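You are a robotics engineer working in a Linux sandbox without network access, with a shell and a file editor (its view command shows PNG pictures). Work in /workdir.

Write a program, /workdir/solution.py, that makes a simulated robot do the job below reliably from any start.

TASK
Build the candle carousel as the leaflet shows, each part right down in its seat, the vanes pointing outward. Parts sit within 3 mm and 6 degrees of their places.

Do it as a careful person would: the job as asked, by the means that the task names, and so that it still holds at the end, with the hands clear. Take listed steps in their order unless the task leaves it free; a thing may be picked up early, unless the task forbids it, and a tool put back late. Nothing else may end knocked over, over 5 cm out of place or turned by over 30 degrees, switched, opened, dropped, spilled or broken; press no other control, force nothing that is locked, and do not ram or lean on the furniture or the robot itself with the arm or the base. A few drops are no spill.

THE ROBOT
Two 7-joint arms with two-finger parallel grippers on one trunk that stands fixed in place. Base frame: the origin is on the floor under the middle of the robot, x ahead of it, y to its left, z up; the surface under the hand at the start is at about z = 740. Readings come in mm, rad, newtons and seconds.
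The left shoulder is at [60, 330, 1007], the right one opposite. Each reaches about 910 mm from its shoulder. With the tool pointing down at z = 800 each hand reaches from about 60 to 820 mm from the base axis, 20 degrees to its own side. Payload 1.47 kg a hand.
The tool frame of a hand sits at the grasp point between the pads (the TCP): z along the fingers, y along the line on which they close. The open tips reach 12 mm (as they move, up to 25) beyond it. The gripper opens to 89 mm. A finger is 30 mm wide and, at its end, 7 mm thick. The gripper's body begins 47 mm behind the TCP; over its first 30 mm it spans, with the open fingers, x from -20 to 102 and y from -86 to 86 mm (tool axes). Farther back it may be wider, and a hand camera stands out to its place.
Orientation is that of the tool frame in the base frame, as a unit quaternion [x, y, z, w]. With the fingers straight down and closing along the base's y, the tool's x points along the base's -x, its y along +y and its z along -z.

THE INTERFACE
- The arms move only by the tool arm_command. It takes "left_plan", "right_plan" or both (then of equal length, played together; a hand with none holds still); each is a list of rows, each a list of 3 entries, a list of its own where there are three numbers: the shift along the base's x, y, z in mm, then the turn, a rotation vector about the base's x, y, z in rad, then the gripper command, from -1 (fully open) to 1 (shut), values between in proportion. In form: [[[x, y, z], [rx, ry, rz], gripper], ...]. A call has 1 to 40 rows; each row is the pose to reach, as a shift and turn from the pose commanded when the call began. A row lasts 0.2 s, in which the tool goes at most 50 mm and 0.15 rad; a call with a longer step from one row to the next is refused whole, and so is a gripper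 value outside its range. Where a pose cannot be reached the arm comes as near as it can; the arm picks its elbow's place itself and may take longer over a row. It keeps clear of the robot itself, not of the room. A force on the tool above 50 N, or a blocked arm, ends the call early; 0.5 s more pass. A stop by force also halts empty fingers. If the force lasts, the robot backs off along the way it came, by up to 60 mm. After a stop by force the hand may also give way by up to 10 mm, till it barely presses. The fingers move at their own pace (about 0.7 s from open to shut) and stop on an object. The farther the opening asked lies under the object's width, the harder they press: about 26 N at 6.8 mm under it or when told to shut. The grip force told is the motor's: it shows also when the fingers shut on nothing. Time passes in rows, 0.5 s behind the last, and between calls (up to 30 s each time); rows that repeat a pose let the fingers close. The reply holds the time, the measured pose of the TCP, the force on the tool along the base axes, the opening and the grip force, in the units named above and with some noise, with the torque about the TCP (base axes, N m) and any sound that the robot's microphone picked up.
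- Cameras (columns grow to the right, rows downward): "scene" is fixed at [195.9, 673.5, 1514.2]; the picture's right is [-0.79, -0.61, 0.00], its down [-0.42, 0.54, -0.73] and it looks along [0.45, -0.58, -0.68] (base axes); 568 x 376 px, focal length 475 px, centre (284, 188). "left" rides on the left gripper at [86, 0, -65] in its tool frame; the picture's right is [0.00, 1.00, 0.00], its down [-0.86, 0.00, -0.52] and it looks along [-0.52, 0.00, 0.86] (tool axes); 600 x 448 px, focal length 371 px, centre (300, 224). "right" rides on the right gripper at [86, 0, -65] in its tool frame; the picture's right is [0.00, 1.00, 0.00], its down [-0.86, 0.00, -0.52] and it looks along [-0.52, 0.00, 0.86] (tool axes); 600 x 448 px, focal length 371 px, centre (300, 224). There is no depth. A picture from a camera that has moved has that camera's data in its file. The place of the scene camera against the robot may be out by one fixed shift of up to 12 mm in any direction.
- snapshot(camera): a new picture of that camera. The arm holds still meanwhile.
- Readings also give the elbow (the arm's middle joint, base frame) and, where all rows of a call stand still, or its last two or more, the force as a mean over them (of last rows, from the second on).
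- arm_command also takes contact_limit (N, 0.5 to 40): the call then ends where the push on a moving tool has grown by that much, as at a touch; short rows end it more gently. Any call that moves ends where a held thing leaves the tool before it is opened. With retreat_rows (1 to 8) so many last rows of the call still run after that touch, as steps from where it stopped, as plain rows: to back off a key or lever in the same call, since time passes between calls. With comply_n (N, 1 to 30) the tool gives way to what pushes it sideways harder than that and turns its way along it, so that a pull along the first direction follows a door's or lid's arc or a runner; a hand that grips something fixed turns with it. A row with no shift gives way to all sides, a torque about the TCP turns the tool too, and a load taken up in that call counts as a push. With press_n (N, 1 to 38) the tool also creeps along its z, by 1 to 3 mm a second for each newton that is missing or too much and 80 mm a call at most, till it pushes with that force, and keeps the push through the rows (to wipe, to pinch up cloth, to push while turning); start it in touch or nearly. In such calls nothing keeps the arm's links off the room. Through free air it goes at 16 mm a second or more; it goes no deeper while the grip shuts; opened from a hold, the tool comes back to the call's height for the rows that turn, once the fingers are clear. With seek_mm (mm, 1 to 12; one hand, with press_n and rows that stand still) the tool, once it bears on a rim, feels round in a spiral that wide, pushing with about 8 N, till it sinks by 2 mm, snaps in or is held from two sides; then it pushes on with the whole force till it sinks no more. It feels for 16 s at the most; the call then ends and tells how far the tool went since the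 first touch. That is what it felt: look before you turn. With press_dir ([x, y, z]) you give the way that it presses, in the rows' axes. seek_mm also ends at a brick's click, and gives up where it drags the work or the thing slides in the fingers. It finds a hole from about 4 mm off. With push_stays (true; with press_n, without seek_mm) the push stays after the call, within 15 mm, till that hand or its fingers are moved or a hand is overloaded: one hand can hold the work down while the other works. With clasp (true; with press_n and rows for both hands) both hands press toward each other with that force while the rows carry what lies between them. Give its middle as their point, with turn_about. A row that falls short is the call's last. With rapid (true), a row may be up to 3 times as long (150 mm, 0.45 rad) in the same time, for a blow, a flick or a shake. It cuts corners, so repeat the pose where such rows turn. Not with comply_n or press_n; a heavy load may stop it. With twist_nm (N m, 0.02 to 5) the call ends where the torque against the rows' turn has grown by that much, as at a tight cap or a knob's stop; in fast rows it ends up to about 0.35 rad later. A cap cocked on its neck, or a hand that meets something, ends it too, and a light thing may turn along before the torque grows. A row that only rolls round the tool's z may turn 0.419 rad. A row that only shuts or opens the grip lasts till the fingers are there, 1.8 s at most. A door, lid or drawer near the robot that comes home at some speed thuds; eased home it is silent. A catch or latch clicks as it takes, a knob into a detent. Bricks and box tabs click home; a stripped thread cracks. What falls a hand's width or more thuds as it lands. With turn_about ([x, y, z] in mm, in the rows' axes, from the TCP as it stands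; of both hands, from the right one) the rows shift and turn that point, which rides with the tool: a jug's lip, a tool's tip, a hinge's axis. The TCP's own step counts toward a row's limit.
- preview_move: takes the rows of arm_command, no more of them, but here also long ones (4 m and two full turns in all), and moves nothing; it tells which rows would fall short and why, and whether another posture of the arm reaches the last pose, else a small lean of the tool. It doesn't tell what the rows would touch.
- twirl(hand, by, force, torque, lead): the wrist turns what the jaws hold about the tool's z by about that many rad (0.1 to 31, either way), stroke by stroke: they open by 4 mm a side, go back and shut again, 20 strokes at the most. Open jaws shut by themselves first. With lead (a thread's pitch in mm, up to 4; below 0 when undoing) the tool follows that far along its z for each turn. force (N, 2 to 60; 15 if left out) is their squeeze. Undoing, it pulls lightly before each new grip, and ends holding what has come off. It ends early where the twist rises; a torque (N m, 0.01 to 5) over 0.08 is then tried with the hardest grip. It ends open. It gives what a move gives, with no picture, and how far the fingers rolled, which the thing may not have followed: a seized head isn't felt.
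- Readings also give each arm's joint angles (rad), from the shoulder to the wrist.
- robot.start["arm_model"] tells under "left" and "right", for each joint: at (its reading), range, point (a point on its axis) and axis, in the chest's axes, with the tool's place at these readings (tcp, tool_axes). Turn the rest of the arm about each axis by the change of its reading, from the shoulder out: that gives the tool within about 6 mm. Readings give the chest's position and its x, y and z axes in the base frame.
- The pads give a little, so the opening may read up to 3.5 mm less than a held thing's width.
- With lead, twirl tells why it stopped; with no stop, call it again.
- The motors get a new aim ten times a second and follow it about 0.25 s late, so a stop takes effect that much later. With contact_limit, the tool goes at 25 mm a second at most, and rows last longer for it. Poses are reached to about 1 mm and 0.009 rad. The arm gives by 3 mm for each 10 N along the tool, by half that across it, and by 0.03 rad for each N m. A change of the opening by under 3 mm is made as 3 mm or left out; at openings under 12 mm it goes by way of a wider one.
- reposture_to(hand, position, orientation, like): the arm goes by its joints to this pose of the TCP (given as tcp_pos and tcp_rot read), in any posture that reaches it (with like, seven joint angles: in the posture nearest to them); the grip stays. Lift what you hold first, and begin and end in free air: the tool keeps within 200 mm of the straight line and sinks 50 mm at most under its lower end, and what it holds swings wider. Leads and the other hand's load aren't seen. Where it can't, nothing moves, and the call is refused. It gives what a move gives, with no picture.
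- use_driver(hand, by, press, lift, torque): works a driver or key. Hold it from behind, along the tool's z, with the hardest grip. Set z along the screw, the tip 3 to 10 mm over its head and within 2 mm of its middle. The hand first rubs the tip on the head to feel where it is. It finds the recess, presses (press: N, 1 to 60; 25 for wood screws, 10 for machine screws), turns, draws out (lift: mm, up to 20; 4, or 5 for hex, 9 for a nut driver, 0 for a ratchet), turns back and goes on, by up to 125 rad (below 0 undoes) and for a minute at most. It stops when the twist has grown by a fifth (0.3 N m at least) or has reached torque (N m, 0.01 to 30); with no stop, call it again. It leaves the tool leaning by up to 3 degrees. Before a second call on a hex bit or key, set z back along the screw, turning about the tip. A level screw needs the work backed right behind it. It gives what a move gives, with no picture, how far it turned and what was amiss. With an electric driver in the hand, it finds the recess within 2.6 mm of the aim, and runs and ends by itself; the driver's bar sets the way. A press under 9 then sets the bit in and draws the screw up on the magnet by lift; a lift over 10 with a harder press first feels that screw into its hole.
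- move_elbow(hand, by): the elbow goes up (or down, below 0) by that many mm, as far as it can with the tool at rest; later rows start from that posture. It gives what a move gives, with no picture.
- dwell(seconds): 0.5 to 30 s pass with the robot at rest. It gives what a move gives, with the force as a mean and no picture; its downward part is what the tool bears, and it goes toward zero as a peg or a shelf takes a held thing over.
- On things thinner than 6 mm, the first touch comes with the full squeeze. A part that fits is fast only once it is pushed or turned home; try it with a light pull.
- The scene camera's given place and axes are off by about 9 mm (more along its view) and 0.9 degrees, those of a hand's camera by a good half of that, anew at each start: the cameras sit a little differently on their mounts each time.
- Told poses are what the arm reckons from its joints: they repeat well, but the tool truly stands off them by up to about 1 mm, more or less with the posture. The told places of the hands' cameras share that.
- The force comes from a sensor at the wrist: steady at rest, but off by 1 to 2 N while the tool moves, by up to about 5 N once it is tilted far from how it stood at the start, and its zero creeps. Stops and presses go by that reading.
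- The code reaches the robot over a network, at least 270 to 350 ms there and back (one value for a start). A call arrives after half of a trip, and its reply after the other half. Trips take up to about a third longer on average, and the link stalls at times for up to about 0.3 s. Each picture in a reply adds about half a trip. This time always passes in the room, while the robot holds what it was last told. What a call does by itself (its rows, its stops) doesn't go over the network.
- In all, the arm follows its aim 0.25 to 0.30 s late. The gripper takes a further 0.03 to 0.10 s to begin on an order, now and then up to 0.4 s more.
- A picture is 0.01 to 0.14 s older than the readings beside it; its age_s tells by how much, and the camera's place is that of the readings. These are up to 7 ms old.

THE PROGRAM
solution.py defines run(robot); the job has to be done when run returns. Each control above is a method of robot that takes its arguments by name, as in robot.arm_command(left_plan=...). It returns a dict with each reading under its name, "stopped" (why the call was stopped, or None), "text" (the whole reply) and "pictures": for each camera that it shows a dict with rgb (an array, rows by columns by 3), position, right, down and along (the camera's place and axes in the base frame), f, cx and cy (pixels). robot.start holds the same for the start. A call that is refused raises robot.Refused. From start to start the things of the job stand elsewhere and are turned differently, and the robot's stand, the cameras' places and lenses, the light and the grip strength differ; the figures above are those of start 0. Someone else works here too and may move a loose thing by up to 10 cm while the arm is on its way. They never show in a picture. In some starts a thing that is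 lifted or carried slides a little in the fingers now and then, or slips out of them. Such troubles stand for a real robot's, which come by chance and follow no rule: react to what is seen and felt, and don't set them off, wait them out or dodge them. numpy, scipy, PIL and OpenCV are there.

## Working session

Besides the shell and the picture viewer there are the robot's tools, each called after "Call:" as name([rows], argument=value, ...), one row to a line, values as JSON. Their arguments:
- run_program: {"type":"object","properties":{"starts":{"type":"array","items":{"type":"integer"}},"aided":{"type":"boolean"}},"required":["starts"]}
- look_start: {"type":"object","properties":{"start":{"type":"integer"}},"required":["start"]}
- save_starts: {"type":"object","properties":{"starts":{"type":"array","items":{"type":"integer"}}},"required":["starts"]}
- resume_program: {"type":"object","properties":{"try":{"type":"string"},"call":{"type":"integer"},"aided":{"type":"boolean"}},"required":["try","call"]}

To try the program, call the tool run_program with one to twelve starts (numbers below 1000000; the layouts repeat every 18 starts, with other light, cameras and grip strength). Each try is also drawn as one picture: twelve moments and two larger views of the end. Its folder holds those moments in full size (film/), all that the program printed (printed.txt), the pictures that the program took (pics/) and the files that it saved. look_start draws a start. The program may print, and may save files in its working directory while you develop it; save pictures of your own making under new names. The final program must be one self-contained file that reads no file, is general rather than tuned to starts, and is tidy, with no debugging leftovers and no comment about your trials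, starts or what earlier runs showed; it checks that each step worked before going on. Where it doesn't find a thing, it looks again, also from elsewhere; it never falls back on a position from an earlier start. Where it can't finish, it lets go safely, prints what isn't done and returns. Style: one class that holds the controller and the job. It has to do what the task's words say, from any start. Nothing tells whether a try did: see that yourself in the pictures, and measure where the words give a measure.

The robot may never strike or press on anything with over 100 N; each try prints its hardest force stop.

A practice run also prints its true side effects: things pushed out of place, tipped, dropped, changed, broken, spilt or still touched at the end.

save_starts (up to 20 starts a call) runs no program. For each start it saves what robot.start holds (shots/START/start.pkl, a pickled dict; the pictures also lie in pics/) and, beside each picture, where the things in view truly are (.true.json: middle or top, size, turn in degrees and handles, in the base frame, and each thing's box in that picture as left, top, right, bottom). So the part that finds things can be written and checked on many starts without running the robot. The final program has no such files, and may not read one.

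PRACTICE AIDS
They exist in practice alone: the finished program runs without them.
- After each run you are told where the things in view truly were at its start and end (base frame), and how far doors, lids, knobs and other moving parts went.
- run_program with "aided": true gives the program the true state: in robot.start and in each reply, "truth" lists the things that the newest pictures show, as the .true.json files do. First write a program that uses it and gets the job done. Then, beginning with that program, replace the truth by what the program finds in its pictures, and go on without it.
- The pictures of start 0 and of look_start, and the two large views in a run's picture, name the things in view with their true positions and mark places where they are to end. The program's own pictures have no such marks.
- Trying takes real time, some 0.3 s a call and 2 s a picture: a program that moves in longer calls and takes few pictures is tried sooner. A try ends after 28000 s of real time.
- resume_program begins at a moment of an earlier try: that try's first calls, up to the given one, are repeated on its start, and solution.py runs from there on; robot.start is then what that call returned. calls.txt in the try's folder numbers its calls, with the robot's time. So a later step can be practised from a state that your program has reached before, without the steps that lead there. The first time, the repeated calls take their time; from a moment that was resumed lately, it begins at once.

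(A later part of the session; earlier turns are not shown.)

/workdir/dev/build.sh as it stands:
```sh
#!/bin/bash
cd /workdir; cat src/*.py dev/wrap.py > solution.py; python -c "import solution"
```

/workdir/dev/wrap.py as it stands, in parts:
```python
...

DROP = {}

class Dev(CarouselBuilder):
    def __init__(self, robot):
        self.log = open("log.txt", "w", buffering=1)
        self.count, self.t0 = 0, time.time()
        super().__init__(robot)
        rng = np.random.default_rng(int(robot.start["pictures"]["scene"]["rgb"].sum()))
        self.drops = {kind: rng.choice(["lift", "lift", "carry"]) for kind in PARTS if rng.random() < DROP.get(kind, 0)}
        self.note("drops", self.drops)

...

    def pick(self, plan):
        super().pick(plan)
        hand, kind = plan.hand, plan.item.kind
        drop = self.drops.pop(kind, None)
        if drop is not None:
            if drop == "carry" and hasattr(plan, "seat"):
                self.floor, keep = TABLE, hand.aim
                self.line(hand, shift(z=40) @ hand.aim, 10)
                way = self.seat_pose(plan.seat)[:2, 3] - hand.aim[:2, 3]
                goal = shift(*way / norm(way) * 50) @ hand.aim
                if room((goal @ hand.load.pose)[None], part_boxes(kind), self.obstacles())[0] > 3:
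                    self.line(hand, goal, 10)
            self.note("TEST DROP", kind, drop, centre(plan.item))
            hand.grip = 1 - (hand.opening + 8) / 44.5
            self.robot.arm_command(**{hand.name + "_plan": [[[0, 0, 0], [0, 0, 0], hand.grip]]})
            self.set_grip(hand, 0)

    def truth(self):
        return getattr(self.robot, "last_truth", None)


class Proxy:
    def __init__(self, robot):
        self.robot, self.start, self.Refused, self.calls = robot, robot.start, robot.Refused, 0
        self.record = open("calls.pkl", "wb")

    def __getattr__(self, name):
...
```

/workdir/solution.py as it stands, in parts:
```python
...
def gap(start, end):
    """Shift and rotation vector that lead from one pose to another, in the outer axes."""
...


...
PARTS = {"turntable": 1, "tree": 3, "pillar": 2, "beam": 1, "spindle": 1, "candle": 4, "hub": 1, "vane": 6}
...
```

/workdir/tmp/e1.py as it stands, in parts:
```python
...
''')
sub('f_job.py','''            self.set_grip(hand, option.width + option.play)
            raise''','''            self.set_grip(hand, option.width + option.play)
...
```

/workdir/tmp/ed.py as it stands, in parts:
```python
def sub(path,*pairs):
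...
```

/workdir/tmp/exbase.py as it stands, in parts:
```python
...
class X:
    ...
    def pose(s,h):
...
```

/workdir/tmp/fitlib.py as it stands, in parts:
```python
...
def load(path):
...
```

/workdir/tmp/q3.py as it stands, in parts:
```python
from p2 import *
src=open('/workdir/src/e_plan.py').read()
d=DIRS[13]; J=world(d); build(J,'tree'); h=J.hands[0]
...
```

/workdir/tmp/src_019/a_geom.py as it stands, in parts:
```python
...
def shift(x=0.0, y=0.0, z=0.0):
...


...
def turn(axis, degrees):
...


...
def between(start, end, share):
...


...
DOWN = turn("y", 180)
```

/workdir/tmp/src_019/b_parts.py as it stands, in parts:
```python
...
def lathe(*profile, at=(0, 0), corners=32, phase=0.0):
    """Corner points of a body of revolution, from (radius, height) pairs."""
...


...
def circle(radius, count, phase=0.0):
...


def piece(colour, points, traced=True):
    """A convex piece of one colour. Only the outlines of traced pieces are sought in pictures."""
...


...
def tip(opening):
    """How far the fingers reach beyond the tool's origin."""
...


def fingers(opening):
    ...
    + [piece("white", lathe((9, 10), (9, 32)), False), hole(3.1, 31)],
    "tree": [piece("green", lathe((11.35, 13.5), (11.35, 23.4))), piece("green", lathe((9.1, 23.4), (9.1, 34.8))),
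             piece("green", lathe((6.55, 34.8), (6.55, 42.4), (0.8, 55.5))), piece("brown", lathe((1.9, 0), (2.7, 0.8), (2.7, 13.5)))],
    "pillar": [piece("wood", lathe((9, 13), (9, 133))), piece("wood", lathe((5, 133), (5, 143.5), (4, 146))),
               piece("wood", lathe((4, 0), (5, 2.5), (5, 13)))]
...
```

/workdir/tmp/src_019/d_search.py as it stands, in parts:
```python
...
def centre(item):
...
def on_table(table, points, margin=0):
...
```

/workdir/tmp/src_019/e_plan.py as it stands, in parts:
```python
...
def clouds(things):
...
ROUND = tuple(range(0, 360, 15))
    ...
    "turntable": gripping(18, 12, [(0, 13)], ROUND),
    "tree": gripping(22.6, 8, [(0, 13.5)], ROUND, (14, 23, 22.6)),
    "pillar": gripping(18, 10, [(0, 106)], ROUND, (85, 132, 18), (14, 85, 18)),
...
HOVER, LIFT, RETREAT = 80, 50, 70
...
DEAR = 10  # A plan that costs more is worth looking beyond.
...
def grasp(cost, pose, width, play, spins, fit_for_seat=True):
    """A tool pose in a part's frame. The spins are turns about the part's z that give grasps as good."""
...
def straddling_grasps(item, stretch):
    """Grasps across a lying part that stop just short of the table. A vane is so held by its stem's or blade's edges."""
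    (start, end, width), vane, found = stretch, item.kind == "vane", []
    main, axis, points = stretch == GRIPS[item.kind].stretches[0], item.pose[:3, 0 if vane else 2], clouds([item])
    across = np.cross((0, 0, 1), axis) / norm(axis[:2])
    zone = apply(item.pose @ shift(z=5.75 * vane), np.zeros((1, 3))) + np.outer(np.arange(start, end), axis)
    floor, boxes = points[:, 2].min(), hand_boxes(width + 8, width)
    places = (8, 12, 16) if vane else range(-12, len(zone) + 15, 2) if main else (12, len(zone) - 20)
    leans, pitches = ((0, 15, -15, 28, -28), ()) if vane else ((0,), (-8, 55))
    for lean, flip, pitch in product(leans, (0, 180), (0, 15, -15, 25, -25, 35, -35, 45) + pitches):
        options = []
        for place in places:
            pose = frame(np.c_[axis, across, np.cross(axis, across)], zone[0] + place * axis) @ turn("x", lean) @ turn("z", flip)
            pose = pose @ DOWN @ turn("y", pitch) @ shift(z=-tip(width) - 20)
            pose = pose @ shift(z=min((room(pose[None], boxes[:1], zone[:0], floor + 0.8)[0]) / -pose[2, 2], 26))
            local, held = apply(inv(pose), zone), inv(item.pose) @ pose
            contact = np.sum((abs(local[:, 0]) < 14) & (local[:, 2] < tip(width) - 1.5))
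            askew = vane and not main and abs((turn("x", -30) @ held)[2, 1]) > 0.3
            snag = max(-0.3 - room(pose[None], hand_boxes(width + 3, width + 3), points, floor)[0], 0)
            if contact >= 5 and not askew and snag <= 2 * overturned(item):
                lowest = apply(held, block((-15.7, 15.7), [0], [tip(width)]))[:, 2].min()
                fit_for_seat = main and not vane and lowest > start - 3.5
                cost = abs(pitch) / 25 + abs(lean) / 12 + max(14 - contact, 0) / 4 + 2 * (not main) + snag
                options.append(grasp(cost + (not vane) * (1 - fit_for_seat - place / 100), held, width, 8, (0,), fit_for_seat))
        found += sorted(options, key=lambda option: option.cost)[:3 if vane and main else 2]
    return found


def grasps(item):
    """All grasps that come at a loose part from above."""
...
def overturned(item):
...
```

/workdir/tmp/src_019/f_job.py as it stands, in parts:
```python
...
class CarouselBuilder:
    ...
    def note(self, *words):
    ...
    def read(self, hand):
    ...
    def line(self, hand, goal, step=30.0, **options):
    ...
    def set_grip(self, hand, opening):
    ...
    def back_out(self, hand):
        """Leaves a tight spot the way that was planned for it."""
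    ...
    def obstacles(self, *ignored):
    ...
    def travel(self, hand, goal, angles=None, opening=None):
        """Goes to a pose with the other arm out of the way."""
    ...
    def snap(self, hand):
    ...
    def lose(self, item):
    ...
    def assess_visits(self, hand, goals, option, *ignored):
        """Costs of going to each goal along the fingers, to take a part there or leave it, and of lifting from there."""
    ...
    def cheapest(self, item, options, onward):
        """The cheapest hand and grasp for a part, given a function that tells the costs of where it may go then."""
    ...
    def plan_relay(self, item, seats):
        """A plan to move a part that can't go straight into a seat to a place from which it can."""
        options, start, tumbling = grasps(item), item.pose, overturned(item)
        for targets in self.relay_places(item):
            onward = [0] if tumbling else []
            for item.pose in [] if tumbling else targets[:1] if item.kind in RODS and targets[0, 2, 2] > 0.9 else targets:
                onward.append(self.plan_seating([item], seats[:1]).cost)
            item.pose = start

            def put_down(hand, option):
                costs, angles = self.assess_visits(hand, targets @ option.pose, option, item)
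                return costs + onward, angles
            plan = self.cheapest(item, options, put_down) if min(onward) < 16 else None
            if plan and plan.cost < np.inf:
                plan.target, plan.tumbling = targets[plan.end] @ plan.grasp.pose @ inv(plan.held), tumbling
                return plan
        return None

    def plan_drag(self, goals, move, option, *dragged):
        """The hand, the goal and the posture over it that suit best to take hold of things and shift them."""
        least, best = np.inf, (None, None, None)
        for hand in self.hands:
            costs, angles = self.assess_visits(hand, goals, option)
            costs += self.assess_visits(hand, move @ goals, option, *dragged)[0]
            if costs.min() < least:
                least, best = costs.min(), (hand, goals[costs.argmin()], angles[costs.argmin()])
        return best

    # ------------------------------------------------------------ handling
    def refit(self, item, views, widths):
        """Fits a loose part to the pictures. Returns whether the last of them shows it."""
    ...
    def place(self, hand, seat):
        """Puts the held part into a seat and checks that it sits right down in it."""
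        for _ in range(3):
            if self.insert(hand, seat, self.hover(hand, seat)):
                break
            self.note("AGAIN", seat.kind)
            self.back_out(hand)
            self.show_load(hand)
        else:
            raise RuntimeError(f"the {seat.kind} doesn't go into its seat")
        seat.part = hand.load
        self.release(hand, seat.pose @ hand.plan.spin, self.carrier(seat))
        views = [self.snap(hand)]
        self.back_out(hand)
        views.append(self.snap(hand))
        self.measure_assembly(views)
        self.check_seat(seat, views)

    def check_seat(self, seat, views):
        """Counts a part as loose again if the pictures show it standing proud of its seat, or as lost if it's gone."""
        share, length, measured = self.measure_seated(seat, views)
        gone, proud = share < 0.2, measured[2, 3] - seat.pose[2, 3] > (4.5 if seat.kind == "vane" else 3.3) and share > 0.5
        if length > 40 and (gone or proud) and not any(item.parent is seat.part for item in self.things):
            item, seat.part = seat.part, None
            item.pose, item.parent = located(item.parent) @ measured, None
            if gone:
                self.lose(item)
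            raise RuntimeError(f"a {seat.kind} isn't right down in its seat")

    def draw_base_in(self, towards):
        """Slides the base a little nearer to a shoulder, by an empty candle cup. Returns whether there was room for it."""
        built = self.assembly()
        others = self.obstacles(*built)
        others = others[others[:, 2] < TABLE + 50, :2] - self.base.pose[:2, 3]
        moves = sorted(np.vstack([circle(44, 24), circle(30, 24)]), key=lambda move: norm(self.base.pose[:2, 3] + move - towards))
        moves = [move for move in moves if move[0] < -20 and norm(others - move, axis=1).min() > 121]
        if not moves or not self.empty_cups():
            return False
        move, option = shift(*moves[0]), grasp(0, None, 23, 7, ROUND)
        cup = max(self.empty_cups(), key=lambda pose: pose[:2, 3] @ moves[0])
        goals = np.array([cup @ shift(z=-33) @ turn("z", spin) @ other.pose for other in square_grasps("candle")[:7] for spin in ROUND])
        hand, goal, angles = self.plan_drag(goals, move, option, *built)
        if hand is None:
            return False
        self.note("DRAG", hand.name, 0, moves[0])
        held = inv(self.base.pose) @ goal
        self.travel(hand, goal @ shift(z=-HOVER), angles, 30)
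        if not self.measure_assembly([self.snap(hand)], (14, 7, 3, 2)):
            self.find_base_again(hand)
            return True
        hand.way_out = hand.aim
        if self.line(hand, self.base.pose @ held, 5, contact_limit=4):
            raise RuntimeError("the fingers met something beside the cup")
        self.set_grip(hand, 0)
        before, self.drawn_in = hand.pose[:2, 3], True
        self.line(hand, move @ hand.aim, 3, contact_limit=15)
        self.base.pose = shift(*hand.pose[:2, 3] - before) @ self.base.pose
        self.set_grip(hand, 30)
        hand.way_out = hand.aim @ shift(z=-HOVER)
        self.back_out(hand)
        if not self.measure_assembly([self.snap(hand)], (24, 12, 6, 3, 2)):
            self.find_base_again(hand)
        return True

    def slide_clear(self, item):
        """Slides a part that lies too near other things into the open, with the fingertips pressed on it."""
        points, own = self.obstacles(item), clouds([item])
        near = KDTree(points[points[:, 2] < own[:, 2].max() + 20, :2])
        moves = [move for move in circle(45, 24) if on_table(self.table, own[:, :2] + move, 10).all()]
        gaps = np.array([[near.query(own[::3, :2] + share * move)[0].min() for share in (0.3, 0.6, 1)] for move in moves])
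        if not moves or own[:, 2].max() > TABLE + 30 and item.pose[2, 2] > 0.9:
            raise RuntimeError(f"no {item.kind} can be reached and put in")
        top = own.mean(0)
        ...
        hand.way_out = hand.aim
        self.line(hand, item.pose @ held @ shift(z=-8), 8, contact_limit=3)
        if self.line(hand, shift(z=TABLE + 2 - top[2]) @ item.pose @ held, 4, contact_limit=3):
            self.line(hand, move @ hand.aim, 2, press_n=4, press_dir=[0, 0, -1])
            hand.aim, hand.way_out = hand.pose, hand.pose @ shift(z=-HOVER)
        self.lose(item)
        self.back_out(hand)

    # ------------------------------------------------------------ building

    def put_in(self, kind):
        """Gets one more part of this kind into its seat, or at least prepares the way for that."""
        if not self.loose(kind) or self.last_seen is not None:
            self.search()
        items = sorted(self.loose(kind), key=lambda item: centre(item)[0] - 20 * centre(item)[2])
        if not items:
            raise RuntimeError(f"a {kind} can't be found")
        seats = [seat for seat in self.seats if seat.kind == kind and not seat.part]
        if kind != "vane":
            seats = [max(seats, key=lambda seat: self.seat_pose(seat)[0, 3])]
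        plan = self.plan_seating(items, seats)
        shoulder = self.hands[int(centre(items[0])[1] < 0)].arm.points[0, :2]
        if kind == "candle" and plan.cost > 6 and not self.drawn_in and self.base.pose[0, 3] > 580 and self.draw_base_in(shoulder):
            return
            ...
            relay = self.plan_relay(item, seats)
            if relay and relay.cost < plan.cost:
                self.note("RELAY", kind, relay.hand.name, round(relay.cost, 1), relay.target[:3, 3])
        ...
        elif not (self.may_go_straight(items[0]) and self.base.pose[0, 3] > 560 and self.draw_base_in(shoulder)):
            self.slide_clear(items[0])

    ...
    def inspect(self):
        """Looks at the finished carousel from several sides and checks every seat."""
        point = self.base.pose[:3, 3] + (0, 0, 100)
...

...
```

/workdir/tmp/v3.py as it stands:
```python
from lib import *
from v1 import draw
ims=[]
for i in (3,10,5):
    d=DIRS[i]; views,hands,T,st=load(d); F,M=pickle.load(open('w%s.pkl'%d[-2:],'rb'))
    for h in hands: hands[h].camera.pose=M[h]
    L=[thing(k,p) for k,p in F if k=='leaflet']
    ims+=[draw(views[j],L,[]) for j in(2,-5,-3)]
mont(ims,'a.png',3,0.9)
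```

```bash
cd /workdir/tmp; cat > e9.py <<'EOF'
from ed import sub
import re
s=open('/workdir/src/f_job.py').read()
a=s.index('    def slide_clear(self, item):'); b=s.index('    # ------------------------------------------------------------ building')
s=s[:a]+'''    def plan_push(self, item):
        """The hand, its start behind a part, the posture over that and the move that best get the part into the open."""
        points, own = self.obstacles(item), clouds([item])
        low, heart = own[:, 2].min(), own[:, :2].mean(0)
        near = KDTree(points[(points[:, 2] > low + 3) & (points[:, 2] < own[:, 2].max() + 20), :2])

        def cost(move):
            gaps = near.query(own[:, :2] + np.outer(np.linspace(0.2, 1, 5), move)[:, None])[0]
            return (150 * (gaps < 2).mean(1).max() - min(gaps[-1].min(), 35) + norm(move) / 10
                    + (norm(heart + move - (450, 0)) / 100) ** 3)
        moves = [move for move in np.vstack([circle(45, 24), circle(90, 24)]) if on_table(self.table, own[:, :2] + move, 30).all()]
        for move in sorted(moves, key=cost)[:32]:
            way = move / norm(move)
            start = heart + way * (((own[:, :2] - heart) @ way).min() - 20)
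            behind = shift(*start, low + 2.5) @ turn("z", np.degrees(np.arctan2(way[1], way[0])))
            goals = np.array([behind @ turn("z", spin) @ DOWN @ turn("y", pitch) @ shift(13 * np.sign(pitch), 0, -tip(0))
                              for spin in (0, 90, 180, 270) for pitch in (0, 20, -20, 40)])
            if plan := self.plan_drag(goals, move + 10 * way, grasp(0, None, 0, 0, ROUND), item):
                return plan
        raise RuntimeError(f"no {item.kind} can be reached and put in")

    def push_clear(self, item):
        """Pushes a part that lies too near other things, or too far away, into the open with shut fingers."""
        hand, goal, angles, move = self.plan_push(item)
        self.note("SLIDE", item.kind, hand.name, move, centre(item))
        self.travel(hand, goal @ shift(z=-HOVER), angles, 20)
        self.refit(item, [self.snap(hand)], (14, 7, 3, 2))
        self.set_grip(hand, 0)
        hand.way_out = hand.aim
        if not self.line(hand, goal, 4, contact_limit=3):
            self.line(hand, shift(*move) @ goal, 2, contact_limit=6)
            self.line(hand, between(hand.aim, goal, 0.08), 4)
            hand.way_out = hand.aim @ shift(z=-HOVER)
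        self.lose(item)
        self.back_out(hand)

'''+s[b:]
open('/workdir/src/f_job.py','w').write(s)
sub('f_job.py',
'self.slide_clear(items[0])','self.push_clear(items[0])',
'''        """The hand, the goal and the posture over it that suit best to take hold of things and shift them."""
        least, best = np.inf, (None, None, None)
        for hand in self.hands:
            costs, angles = self.assess_visits(hand, goals, option)
            costs += self.assess_visits(hand, move @ goals, option, *dragged)[0]
            if costs.min() < least:
                least, best = costs.min(), (hand, goals[costs.argmin()], angles[costs.argmin()])
        return best
''','''        """The hand, the goal and the posture over it that suit best to shift things from there by a move, and that move."""
        least, best = np.inf, None
        for hand in self.hands:
            costs, angles = self.assess_visits(hand, goals, option)
            for share in (1, 0.66, 0.33):
                if (usable := costs < np.inf).any():
                    costs[usable] += self.assess_visits(hand, shift(*share * move) @ goals[usable], option, *dragged)[0] / 3
            if costs.min() < least:
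                least, best = costs.min(), (hand, goals[costs.argmin()], angles[costs.argmin()], move)
        return best
''',
'''        move, option = shift(*moves[0]), grasp(0, None, 23, 7, ROUND)
''','',
'''        hand, goal, angles = self.plan_drag(goals, move, option, *built)
        if hand is None:
            return False
''','''        plan = self.plan_drag(goals, moves[0], grasp(0, None, 23, 7, ROUND), *built)
        if not plan:
            return False
        hand, goal, angles, move = plan
''',
'self.line(hand, move @ hand.aim, 3, contact_limit=15)','self.line(hand, shift(*move) @ hand.aim, 3, contact_limit=15)',
'''        options, start, tumbling = grasps(item), item.pose, overturned(item)
''','''        options, start, tumbling, best = grasps(item), item.pose, overturned(item), SimpleNamespace(cost=np.inf)
''',
'''            plan = self.cheapest(item, options, put_down) if min(onward) < 16 else None
            if plan and plan.cost < np.inf:
                plan.target, plan.tumbling = targets[plan.end] @ plan.grasp.pose @ inv(plan.held), tumbling
                return plan
        return None
''','''            if min(onward) < 16 and (plan := self.cheapest(item, options, put_down)).cost < best.cost:
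                plan.target, plan.tumbling, best = targets[plan.end] @ plan.grasp.pose @ inv(plan.held), tumbling, plan
            if best.cost < 1.5 * DEAR:
                break
        return best
''',
'if relay and relay.cost < plan.cost:','if relay.cost < plan.cost:',
'''    def check_seat(self, seat, views):''','''    def check_seat(self, seat, views, tolerance=3.3):''',
'''        gone, proud = share < 0.2, measured[2, 3] - seat.pose[2, 3] > (4.5 if seat.kind == "vane" else 3.3) and share > 0.5
        if length > 40 and (gone or proud) and not any(item.parent is seat.part for item in self.things):
''','''        gone, proud = share < 0.2, measured[2, 3] - seat.pose[2, 3] > tolerance + 1.5 * (seat.kind == "vane") and share > 0.5
        if length > 40 and (gone or proud):
''',
'''        """Looks at the finished carousel from several sides and checks every seat."""''',
'''        """Looks at the finished carousel from several sides and checks the parts that nothing holds down."""''',
'''            self.check_seat(seat, views)

    def build''','''            if seat.kind in ("vane", "candle", "tree"):
                self.check_seat(seat, views, 6.5)

    def build''')
sub('b_parts.py',
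'''    "tree": [piece("green", lathe((11.35, 13.5), (11.35, 23.4))), piece("green", lathe((9.1, 23.4), (9.1, 34.8))),
             piece("green", lathe((6.55, 34.8), (6.55, 42.4), (0.8, 55.5))), piece("brown", lathe((1.9, 0), (2.7, 0.8), (2.7, 13.5)))],
''','''    "tree": [piece("green", lathe((11.35, 13.4), (11.35, 22.8), (7.5, 28.2))), piece("green", lathe((9.1, 28.2), (9.1, 34.3), (5.6, 40.5))),
             piece("green", lathe((6.5, 40.5), (6.5, 42), (0.5, 55.5))), piece("wood", lathe((6.3, 9), (6.3, 13.4))),
             piece("wood", lathe((2, 0), (2.9, 0.9), (2.9, 9)))],
''')
sub('e_plan.py',
'(14, 23, 22.6)),','(14, 23, 22.6), (28, 35, 18.2)),',
'if main else (12, len(zone) - 20)','if main else np.linspace(-8, len(zone) + 8, 4)',
'places = (8, 12, 16) if vane else','places = (8, 12, 16) if vane and main else',
'+ 2 * (not main) + snag','+ (2 + 10 * vane) * (not main) + snag')
EOF
python e9.py; grep -n "places" ../src/e_plan.py; cat p4.py; cat v2.py | head -40; cat r2.sh
```

```text
138:def gripping(width, play, places, spins, *stretches):
142:    return SimpleNamespace(width=width, play=play, places=places, spins=spins, stretches=stretches)
197:    for (k, (x, low)), (cost, spin, pitch, aside) in product(enumerate(grip.places), forms):
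213:    places = (8, 12, 16) if vane and main else range(-12, len(zone) + 15, 2) if main else np.linspace(-8, len(zone) + 8, 4)
217:        for place in places:
"""planner on fallen parts: python p4.py kind trials idx.."""
from p2 import *
kind=sys.argv[1]
for a in sys.argv[3:]:
  for trial in range(int(sys.argv[2])):
    d=DIRS[int(a)]; J=world(d); J.table=table_top([v for v in load(d)[0] if v.tag=='survey']); build(J,kind); rng=np.random.default_rng(int(a)*7+trial); out=[]; t0=time.time()
    L=J.loose(kind); it=L[rng.integers(len(L))]; seats=[s for s in J.seats if s.kind==kind]
    for o in L:
        if o is not it: s=seats.pop(rng.integers(len(seats))); s.part=o; o.parent=J.carrier(s); o.pose=s.pose
    P=J.obstacles(it); home=centre(it)[:2]; home=home+rng.uniform(0,0.7)*(J.base.pose[:2,3]-home)
    R=FALLEN[kind][:1] if kind!='vane' else FALLEN[kind]+RESTS[kind][1:]*2
    rest=R[rng.integers(len(R))][0]; roll=np.degrees(np.arctan2(rest[2,1],rest[2,2]))
    for _ in range(200):
        rest=shift(*-apply(rest,middle(kind)[None])[0,:2],0)@rest
        it.pose=shift(*home+rng.normal(0,50,2),TABLE)@turn('z',rng.uniform(0,360))@rest
        gp=KDTree(P[P[:,2]<790,:2]).query(clouds([it])[:,:2])[0].min()
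        if gp>2.5 and on_table(J.table,clouds([it])).all(): break
    start=centre(it)[:2].round()
    def carry(plan,put):
        item=plan.item
        if hasattr(plan,'target'):
            out.append('%s-%s w%.0f %.0f>%.0f%s:%.0f'%('TUMBLE' if plan.tumbling else 'RELAY',plan.hand.name[0],plan.grasp.width,abs(pitch(item.pose@plan.held)),abs(pitch(plan.target@plan.held)),plan.target[:2,3].round(),plan.cost)); item.pose=plan.target
            if plan.tumbling and abs(plan.target[2,2]-rest[2,2])>0.01:
                u=RESTS['vane'][1][0]; item.pose=shift(*item.pose[:2,3],TABLE)@turn('z',np.degrees(np.arctan2(item.pose[1,0],item.pose[0,0])))@u
            return
        out.append(f"{item.kind[:2]}-{plan.hand.name[0]}{pitch(item.pose@plan.held):.0f}/{pitch(plan.held):.0f}:{plan.cost:.0f}")
        item.parent=J.carrier(plan.seat); item.pose=plan.seat.pose; plan.seat.part=item
    class Drag(Exception): pass
    def note(*w):
        if w[0]=='DRAG': out.append('DRAG'); J.base.pose=shift(*w[3])@J.base.pose; J.drawn_in=True; raise Drag()
        if w[0]=='SLIDE': out.append('SLIDE'); it.pose=shift(*w[3])@it.pose; raise Drag()
    J.carry_out=carry; J.note=note
    for _ in range(4):
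        if it.parent: break
        try: J.put_in(kind)
        except Drag: pass
        except RuntimeError as e: out.append('FAIL'); break
    print(kind,int(d[-2:])%18,start,'roll %.0f gap %.0f base %.0f'%(roll,gp,norm(start-J.base.pose[:2,3])),'%.0fs'%(time.time()-t0),*out,flush=True)
from lib import *
from v1 import draw
W={}
for d in [DIRS[int(a)] for a in sys.argv[1:]]:
    views,hands,T,st=load(d); t0=time.time()
    fr=[freedom(h.camera,8,1) for h in hands.values()]
    fit(views,fr,['fingers'],[],(40,20,8))
    sv=[v for v in views if v.tag=='survey']
    tb=table_top(sv); s,p=max(guesses(sv,'base',shift(),90,{},tb),key=lambda g:g[0]); base=thing('base',p)
    tr=fit(views,fr+[freedom(base,(10,10,.1),(.02,.02,5))],['fingers',base],[base],(14,8,4,2)); t1=time.time()
    COUNTS={'base':1,**FIXTURES,**PARTS}; F=discover(views,{'base':1},[],tb); F+=discover(views,FIXTURES,F,tb); F+=discover(views,PARTS,F,tb)
    print(d[-2:],'%.1f %.1fs'%(t1-t0,time.time()-t1),round(s,2),np.round(support(tr,base),2),'missing',{k:n-sum(f.kind==k for f in F) for k,n in COUNTS.items() if n!=sum(f.kind==k for f in F)})
    out=[]
    for k in COUNTS:
        fs=[f for f in F if f.kind==k]
        if not fs: continue
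        e=[min(norm(centre(f)-centre(t)) for f in fs) for t in T if t.kind==k]
        out.append(f"{k[:9]} {min(f.info[0] for f in fs)} {min(f.info[1] for f in fs):.2f}"+(f" e{max(e):.1f}" if e else ''))
    print('   ','|'.join(out))
    pickle.dump(([(f.kind,f.pose) for f in F],{h:H.camera.pose for h,H in hands.items()}),open('w%s.pkl'%d[-2:],'wb'))
mont([draw(v,F+[v.fingers],F,1.5) for v in [views[i] for i in(1,2,-7,-5)]],'a.png',2)
export OMP_NUM_THREADS=1 OPENBLAS_NUM_THREADS=1; (python v2.py 0 1 2 3 4 5 6 7 > o1.txt & python v2.py 8 9 10 11 12 13 14 > o2.txt; wait); cat o1.txt o2.txt | grep -v '|'
python - <<'F'
import re,numpy as np
D={}
for l in open('o1.txt').readlines()+open('o2.txt').readlines():
    if '|' in l:
        for p in l.strip().split('|'):
            m=re.match(r'(.*?) ([\d.]+) ([\d.]+)(?: e([\d.]+))?$',p); D.setdefault(m[1],[]).append([float(m[2]),float(m[3]),float(m[4] or 0)])
for k,v in D.items(): v=np.array(v); print(k,'score',v[:,0].min(),'share',v[:,1].min(),np.median(v[:,1]),'err',v[:,2].max(),np.median(v[:,2]))
F
```

```bash
cd /workdir/tmp; sed -i "s/it.pose=shift(\*w\[3\])@it.pose/it.pose=shift(*w[3])@it.pose/; s/out.append('SLIDE');/out.append('SLIDE%s'%w[3].round());/" p4.py; sed -e '/pickle.dump/d' -e '/^mont/d' -e '/from v1/d' v2.py > v3.py; sed 's/v2.py/v3.py/g' r2.sh > r3.sh; timeout 570 sh r3.sh
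```

```text
36 2.4 8.2s 0.91 [   0.89 3348.  ] missing {}
37 2.4 9.0s 0.85 [   0.92 4729.  ] missing {}
38 2.4 8.5s 0.79 [   0.83 4241.  ] missing {}
39 2.1 8.4s 0.8 [   0.85 4416.  ] missing {'leaflet': 1}
40 2.2 8.5s 0.8 [   0.82 4680.  ] missing {}
41 2.5 10.0s 0.78 [   0.8 4621. ] missing {'leaflet': 1}
42 2.7 10.0s 0.78 [   0.79 4499.  ] missing {'leaflet': 1}
43 2.6 10.9s 0.87 [   0.95 4423.  ] missing {'leaflet': 1}
44 2.6 9.0s 0.83 [   0.82 4517.  ] missing {'pillar rack': 1, 'spindle': 1}
45 2.3 8.5s 0.81 [   0.95 4139.  ] missing {}
46 2.1 8.3s 0.83 [   0.83 4340.  ] missing {'leaflet': 1, 'candle': 1}
49 2.1 8.6s 0.83 [   0.82 4269.  ] missing {}
51 2.3 9.0s 0.9 [   0.95 4330.  ] missing {}
52 2.5 9.9s 0.9 [   0.94 4325.  ] missing {}
53 2.7 10.4s 0.81 [   0.93 4623.  ] missing {}
base score 0.84 share 0.89 0.94 err 1.3 0.5
leaflet score 0.27 share 0.41 0.54 err 0.0 0.0
vane rack score 0.66 share 0.84 0.9 err 0.0 0.0
candle ra score 0.69 share 0.84 0.89 err 0.0 0.0
pillar ra score 0.55 share 0.8 0.83 err 0.0 0.0
tree rack score 0.82 share 0.89 0.99 err 0.0 0.0
turntable score 0.85 share 0.92 0.99 err 1.3 0.6
tree score 0.63 share 0.77 0.86 err 1.3 0.8
pillar score 0.35 share 0.48 0.65 err 1.7 0.5
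beam score 0.73 share 0.89 0.99 err 1.4 0.5
spindle score 0.48 share 0.6 0.815 err 1.7 0.5
candle score 0.54 share 0.75 0.9 err 50.0 0.8
hub score 0.59 share 0.83 0.99 err 2.6 0.5
vane score 0.63 share 0.8 0.87 err 1.3 0.9
```

```bash
cd /workdir/tmp; export OMP_NUM_THREADS=1; sed -i 's/if gp>2.5 and on_table/if 2.2<gp<float(__import__("os").environ.get("GAP",999)) and on_table/' p4.py; (GAP=6 timeout 1500 python p4.py tree 2 0 2 4 6 8 10 > p1a.txt 2>&1; GAP=6 timeout 1500 python p4.py candle 1 0 2 4 6 8 10 12 >> p1a.txt 2>&1 ) & GAP=6 timeout 2400 python p4.py vane 2 1 3 5 7 9 11 > p1b.txt 2>&1; wait; cat p1a.txt p1b.txt
```

```text
Still running in the background as job /tmp/bash_jobs.1000/ef5ff076d76c (pid 4776).
```

```bash
cd /workdir/tmp; cat p1a.txt p1b.txt
```

```text
tree 0 [786. 170.] roll 180 gap 3 base 280 398s SLIDE[-27.  48.] SLIDE[  -0. -100.] SLIDE[-28. -48.] RELAY-l w18 4>4[471.  50.]:15
tree 0 [657. 302.] roll 180 gap 5 base 386 95s SLIDE[-87. -50.] tr-l-19/82:8
tree 2 [444. 143.] roll 180 gap 4 base 132 133s SLIDE[87. 50.] RELAY-r w23 36>65[415.  73.]:12 tr-l-0/-0:4
tree 2 [394. 117.] roll 180 gap 6 base 132 94s SLIDE[14. 53.] RELAY-l w23 19>82[415.  73.]:11 tr-l-0/-0:4
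tree 4 [536. 249.] roll 180 gap 4 base 188 105s SLIDE[-48. -28.] RELAY-l w23 19>82[503. 122.]:12 tr-l-0/-0:4
tree 4 [604. 189.] roll 180 gap 3 base 131 110s SLIDE[-39.  39.] RELAY-l w23 19>82[503. 122.]:14 tr-l-0/-0:4
tree 6 [501. 120.] roll 180 gap 5 base 135 15s RELAY-l w23 26>75[492. -33.]:14 tr-r-0/-0:4
tree 6 [529. 326.] roll 180 gap 4 base 325 1s tr-l-19/82:9
tree 8 [647. 246.] roll 180 gap 5 base 174 84s RELAY-l w23 26>75[495.  37.]:16 tr-l-0/-0:4
tree 8 [589. 338.] roll 180 gap 4 base 241 102s RELAY-l w23 36>36[425. -27.]:37 tr-r-19/82:6
vane 1 [ 525. -330.] roll -61 gap 5 base 269 44s TUMBLE-r w15 0>32[492. 124.]:1 RELAY-l w15 8>8[428.  56.]:6 va-r39/-8:6
vane 1 [ 527. -219.] roll -39 gap 4 base 165 2s va-r39/-8:4
vane 3 [ 577. -219.] roll 90 gap 3 base 190 12s TUMBLE-l w15 23>83[491. 135.]:4 va-r-39/8:8
vane 3 [ 690. -172.] roll -61 gap 3 base 158 9s TUMBLE-r w15 21>45[489. 196.]:6 va-l39/16:7
vane 5 [ 522. -180.] roll -61 gap 3 base 188 82s SLIDE[ 50. -87.] TUMBLE-r w15 0>32[489. 256.]:1 va-l39/-8:4
vane 5 [ 557. -290.] roll -30 gap 3 base 295 1s va-r31/-0:3
vane 7 [510. -88.] roll -30 gap 5 base 173 2s va-l31/-0:6
vane 7 [683. -92.] roll -39 gap 4 base 136 2s va-r-39/8:13
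vane 9 [ 670. -209.] roll 90 gap 2 base 298 20s TUMBLE-r w15 7>7[389. 231.]:4 TUMBLE-r w15 23>83[ 621. -159.]:3 va-r-39/-16:6
vane 9 [ 407. -166.] roll 167 gap 3 base 164 65s TUMBLE-r w15 35>35[ 608. -196.]:6 TUMBLE-r w15 15>90[ 611. -165.]:4 va-r-39/-16:7
vane 13 [ 526. -249.] roll -30 gap 4 base 252 1s va-r35/8:3
vane 13 [ 746. -135.] roll -61 gap 5 base 132 63s TUMBLE-r w15 21>21[545. 181.]:29 TUMBLE-l w15 15>18[384.  -1.]:2 va-r-39/-16:6
```

```bash
cd /workdir; kill -- -$(cat /tmp/bash_jobs.1000/ef5ff076d76c/pid); cat tmp/p1a.txt | tail -n +11; python - <<'EOF'
s=open('dev/wrap.py').read()
a=s.index("    def pick(self, plan):"); b=s.index("    def truth(self):")
s=s[:a]+'''    def pick(self, plan):
        super().pick(plan)
        self.pending = self.drops.pop(plan.item.kind, None) if self.rng.random() < (0.5 if plan.item.kind == "vane" else 1) else None

    def follow(self, hand, poses, **options):
        if self.pending is not None and hand.load and len(poses) > 3:
            k, self.pending = max(1, min(int(self.pending * len(poses)), 20)), None
            rows = np.array(poses[:k + 2])
            plan = [[step[:3].tolist(), step[3:].tolist(), hand.grip if n < k - 1 else 1 - (hand.opening + 8) / 44.5] for n, step in enumerate(gap(hand.aim, rows))]
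            self.readings = self.robot.arm_command(**{hand.name + "_plan": plan})
            self.read(hand)
            hand.aim = hand.pose
            self.note("TEST DROP", hand.load.kind, k, len(poses), centre(hand.load))
            self.push_kind = hand.load.kind if self.rng.random() < PUSH else None
            self.set_grip(hand, 0)
        return super().follow(hand, poses, **options)

    def plan_seating(self, items, seats):
        if self.push_kind == items[0].kind:
            self.push_kind, item = None, self.things[-1]
            if item.kind == items[0].kind:
                self.push_clear(item)
                raise RuntimeError("test push")
        return super().plan_seating(items, seats)

'''+s[b:]
a=s.index('        rng = np.random'); b=s.index('        self.note("drops"')
s=s[:a]+'''        self.rng = rng = np.random.default_rng(int(robot.start["pictures"]["scene"]["rgb"].sum()))
        self.drops, self.pending, self.push_kind = {kind: round(rng.uniform(0.05, 0.6), 2) for kind in PARTS if rng.random() < DROP.get(kind, 0)}, None, None
'''+s[b:]
s=s.replace("DROP = {}","DROP = dict(tree=0.5, vane=0.6, candle=0.3, pillar=0.25, spindle=0.25, beam=0.2, hub=0.2, turntable=0.2)\nPUSH = 0.5")
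open('dev/wrap.py','w').write(s)
EOF
sh dev/build.sh; python -c "import ast;ast.parse(open('solution.py').read())"; cp -r src tmp/src_020
```

```text
(no output)
```

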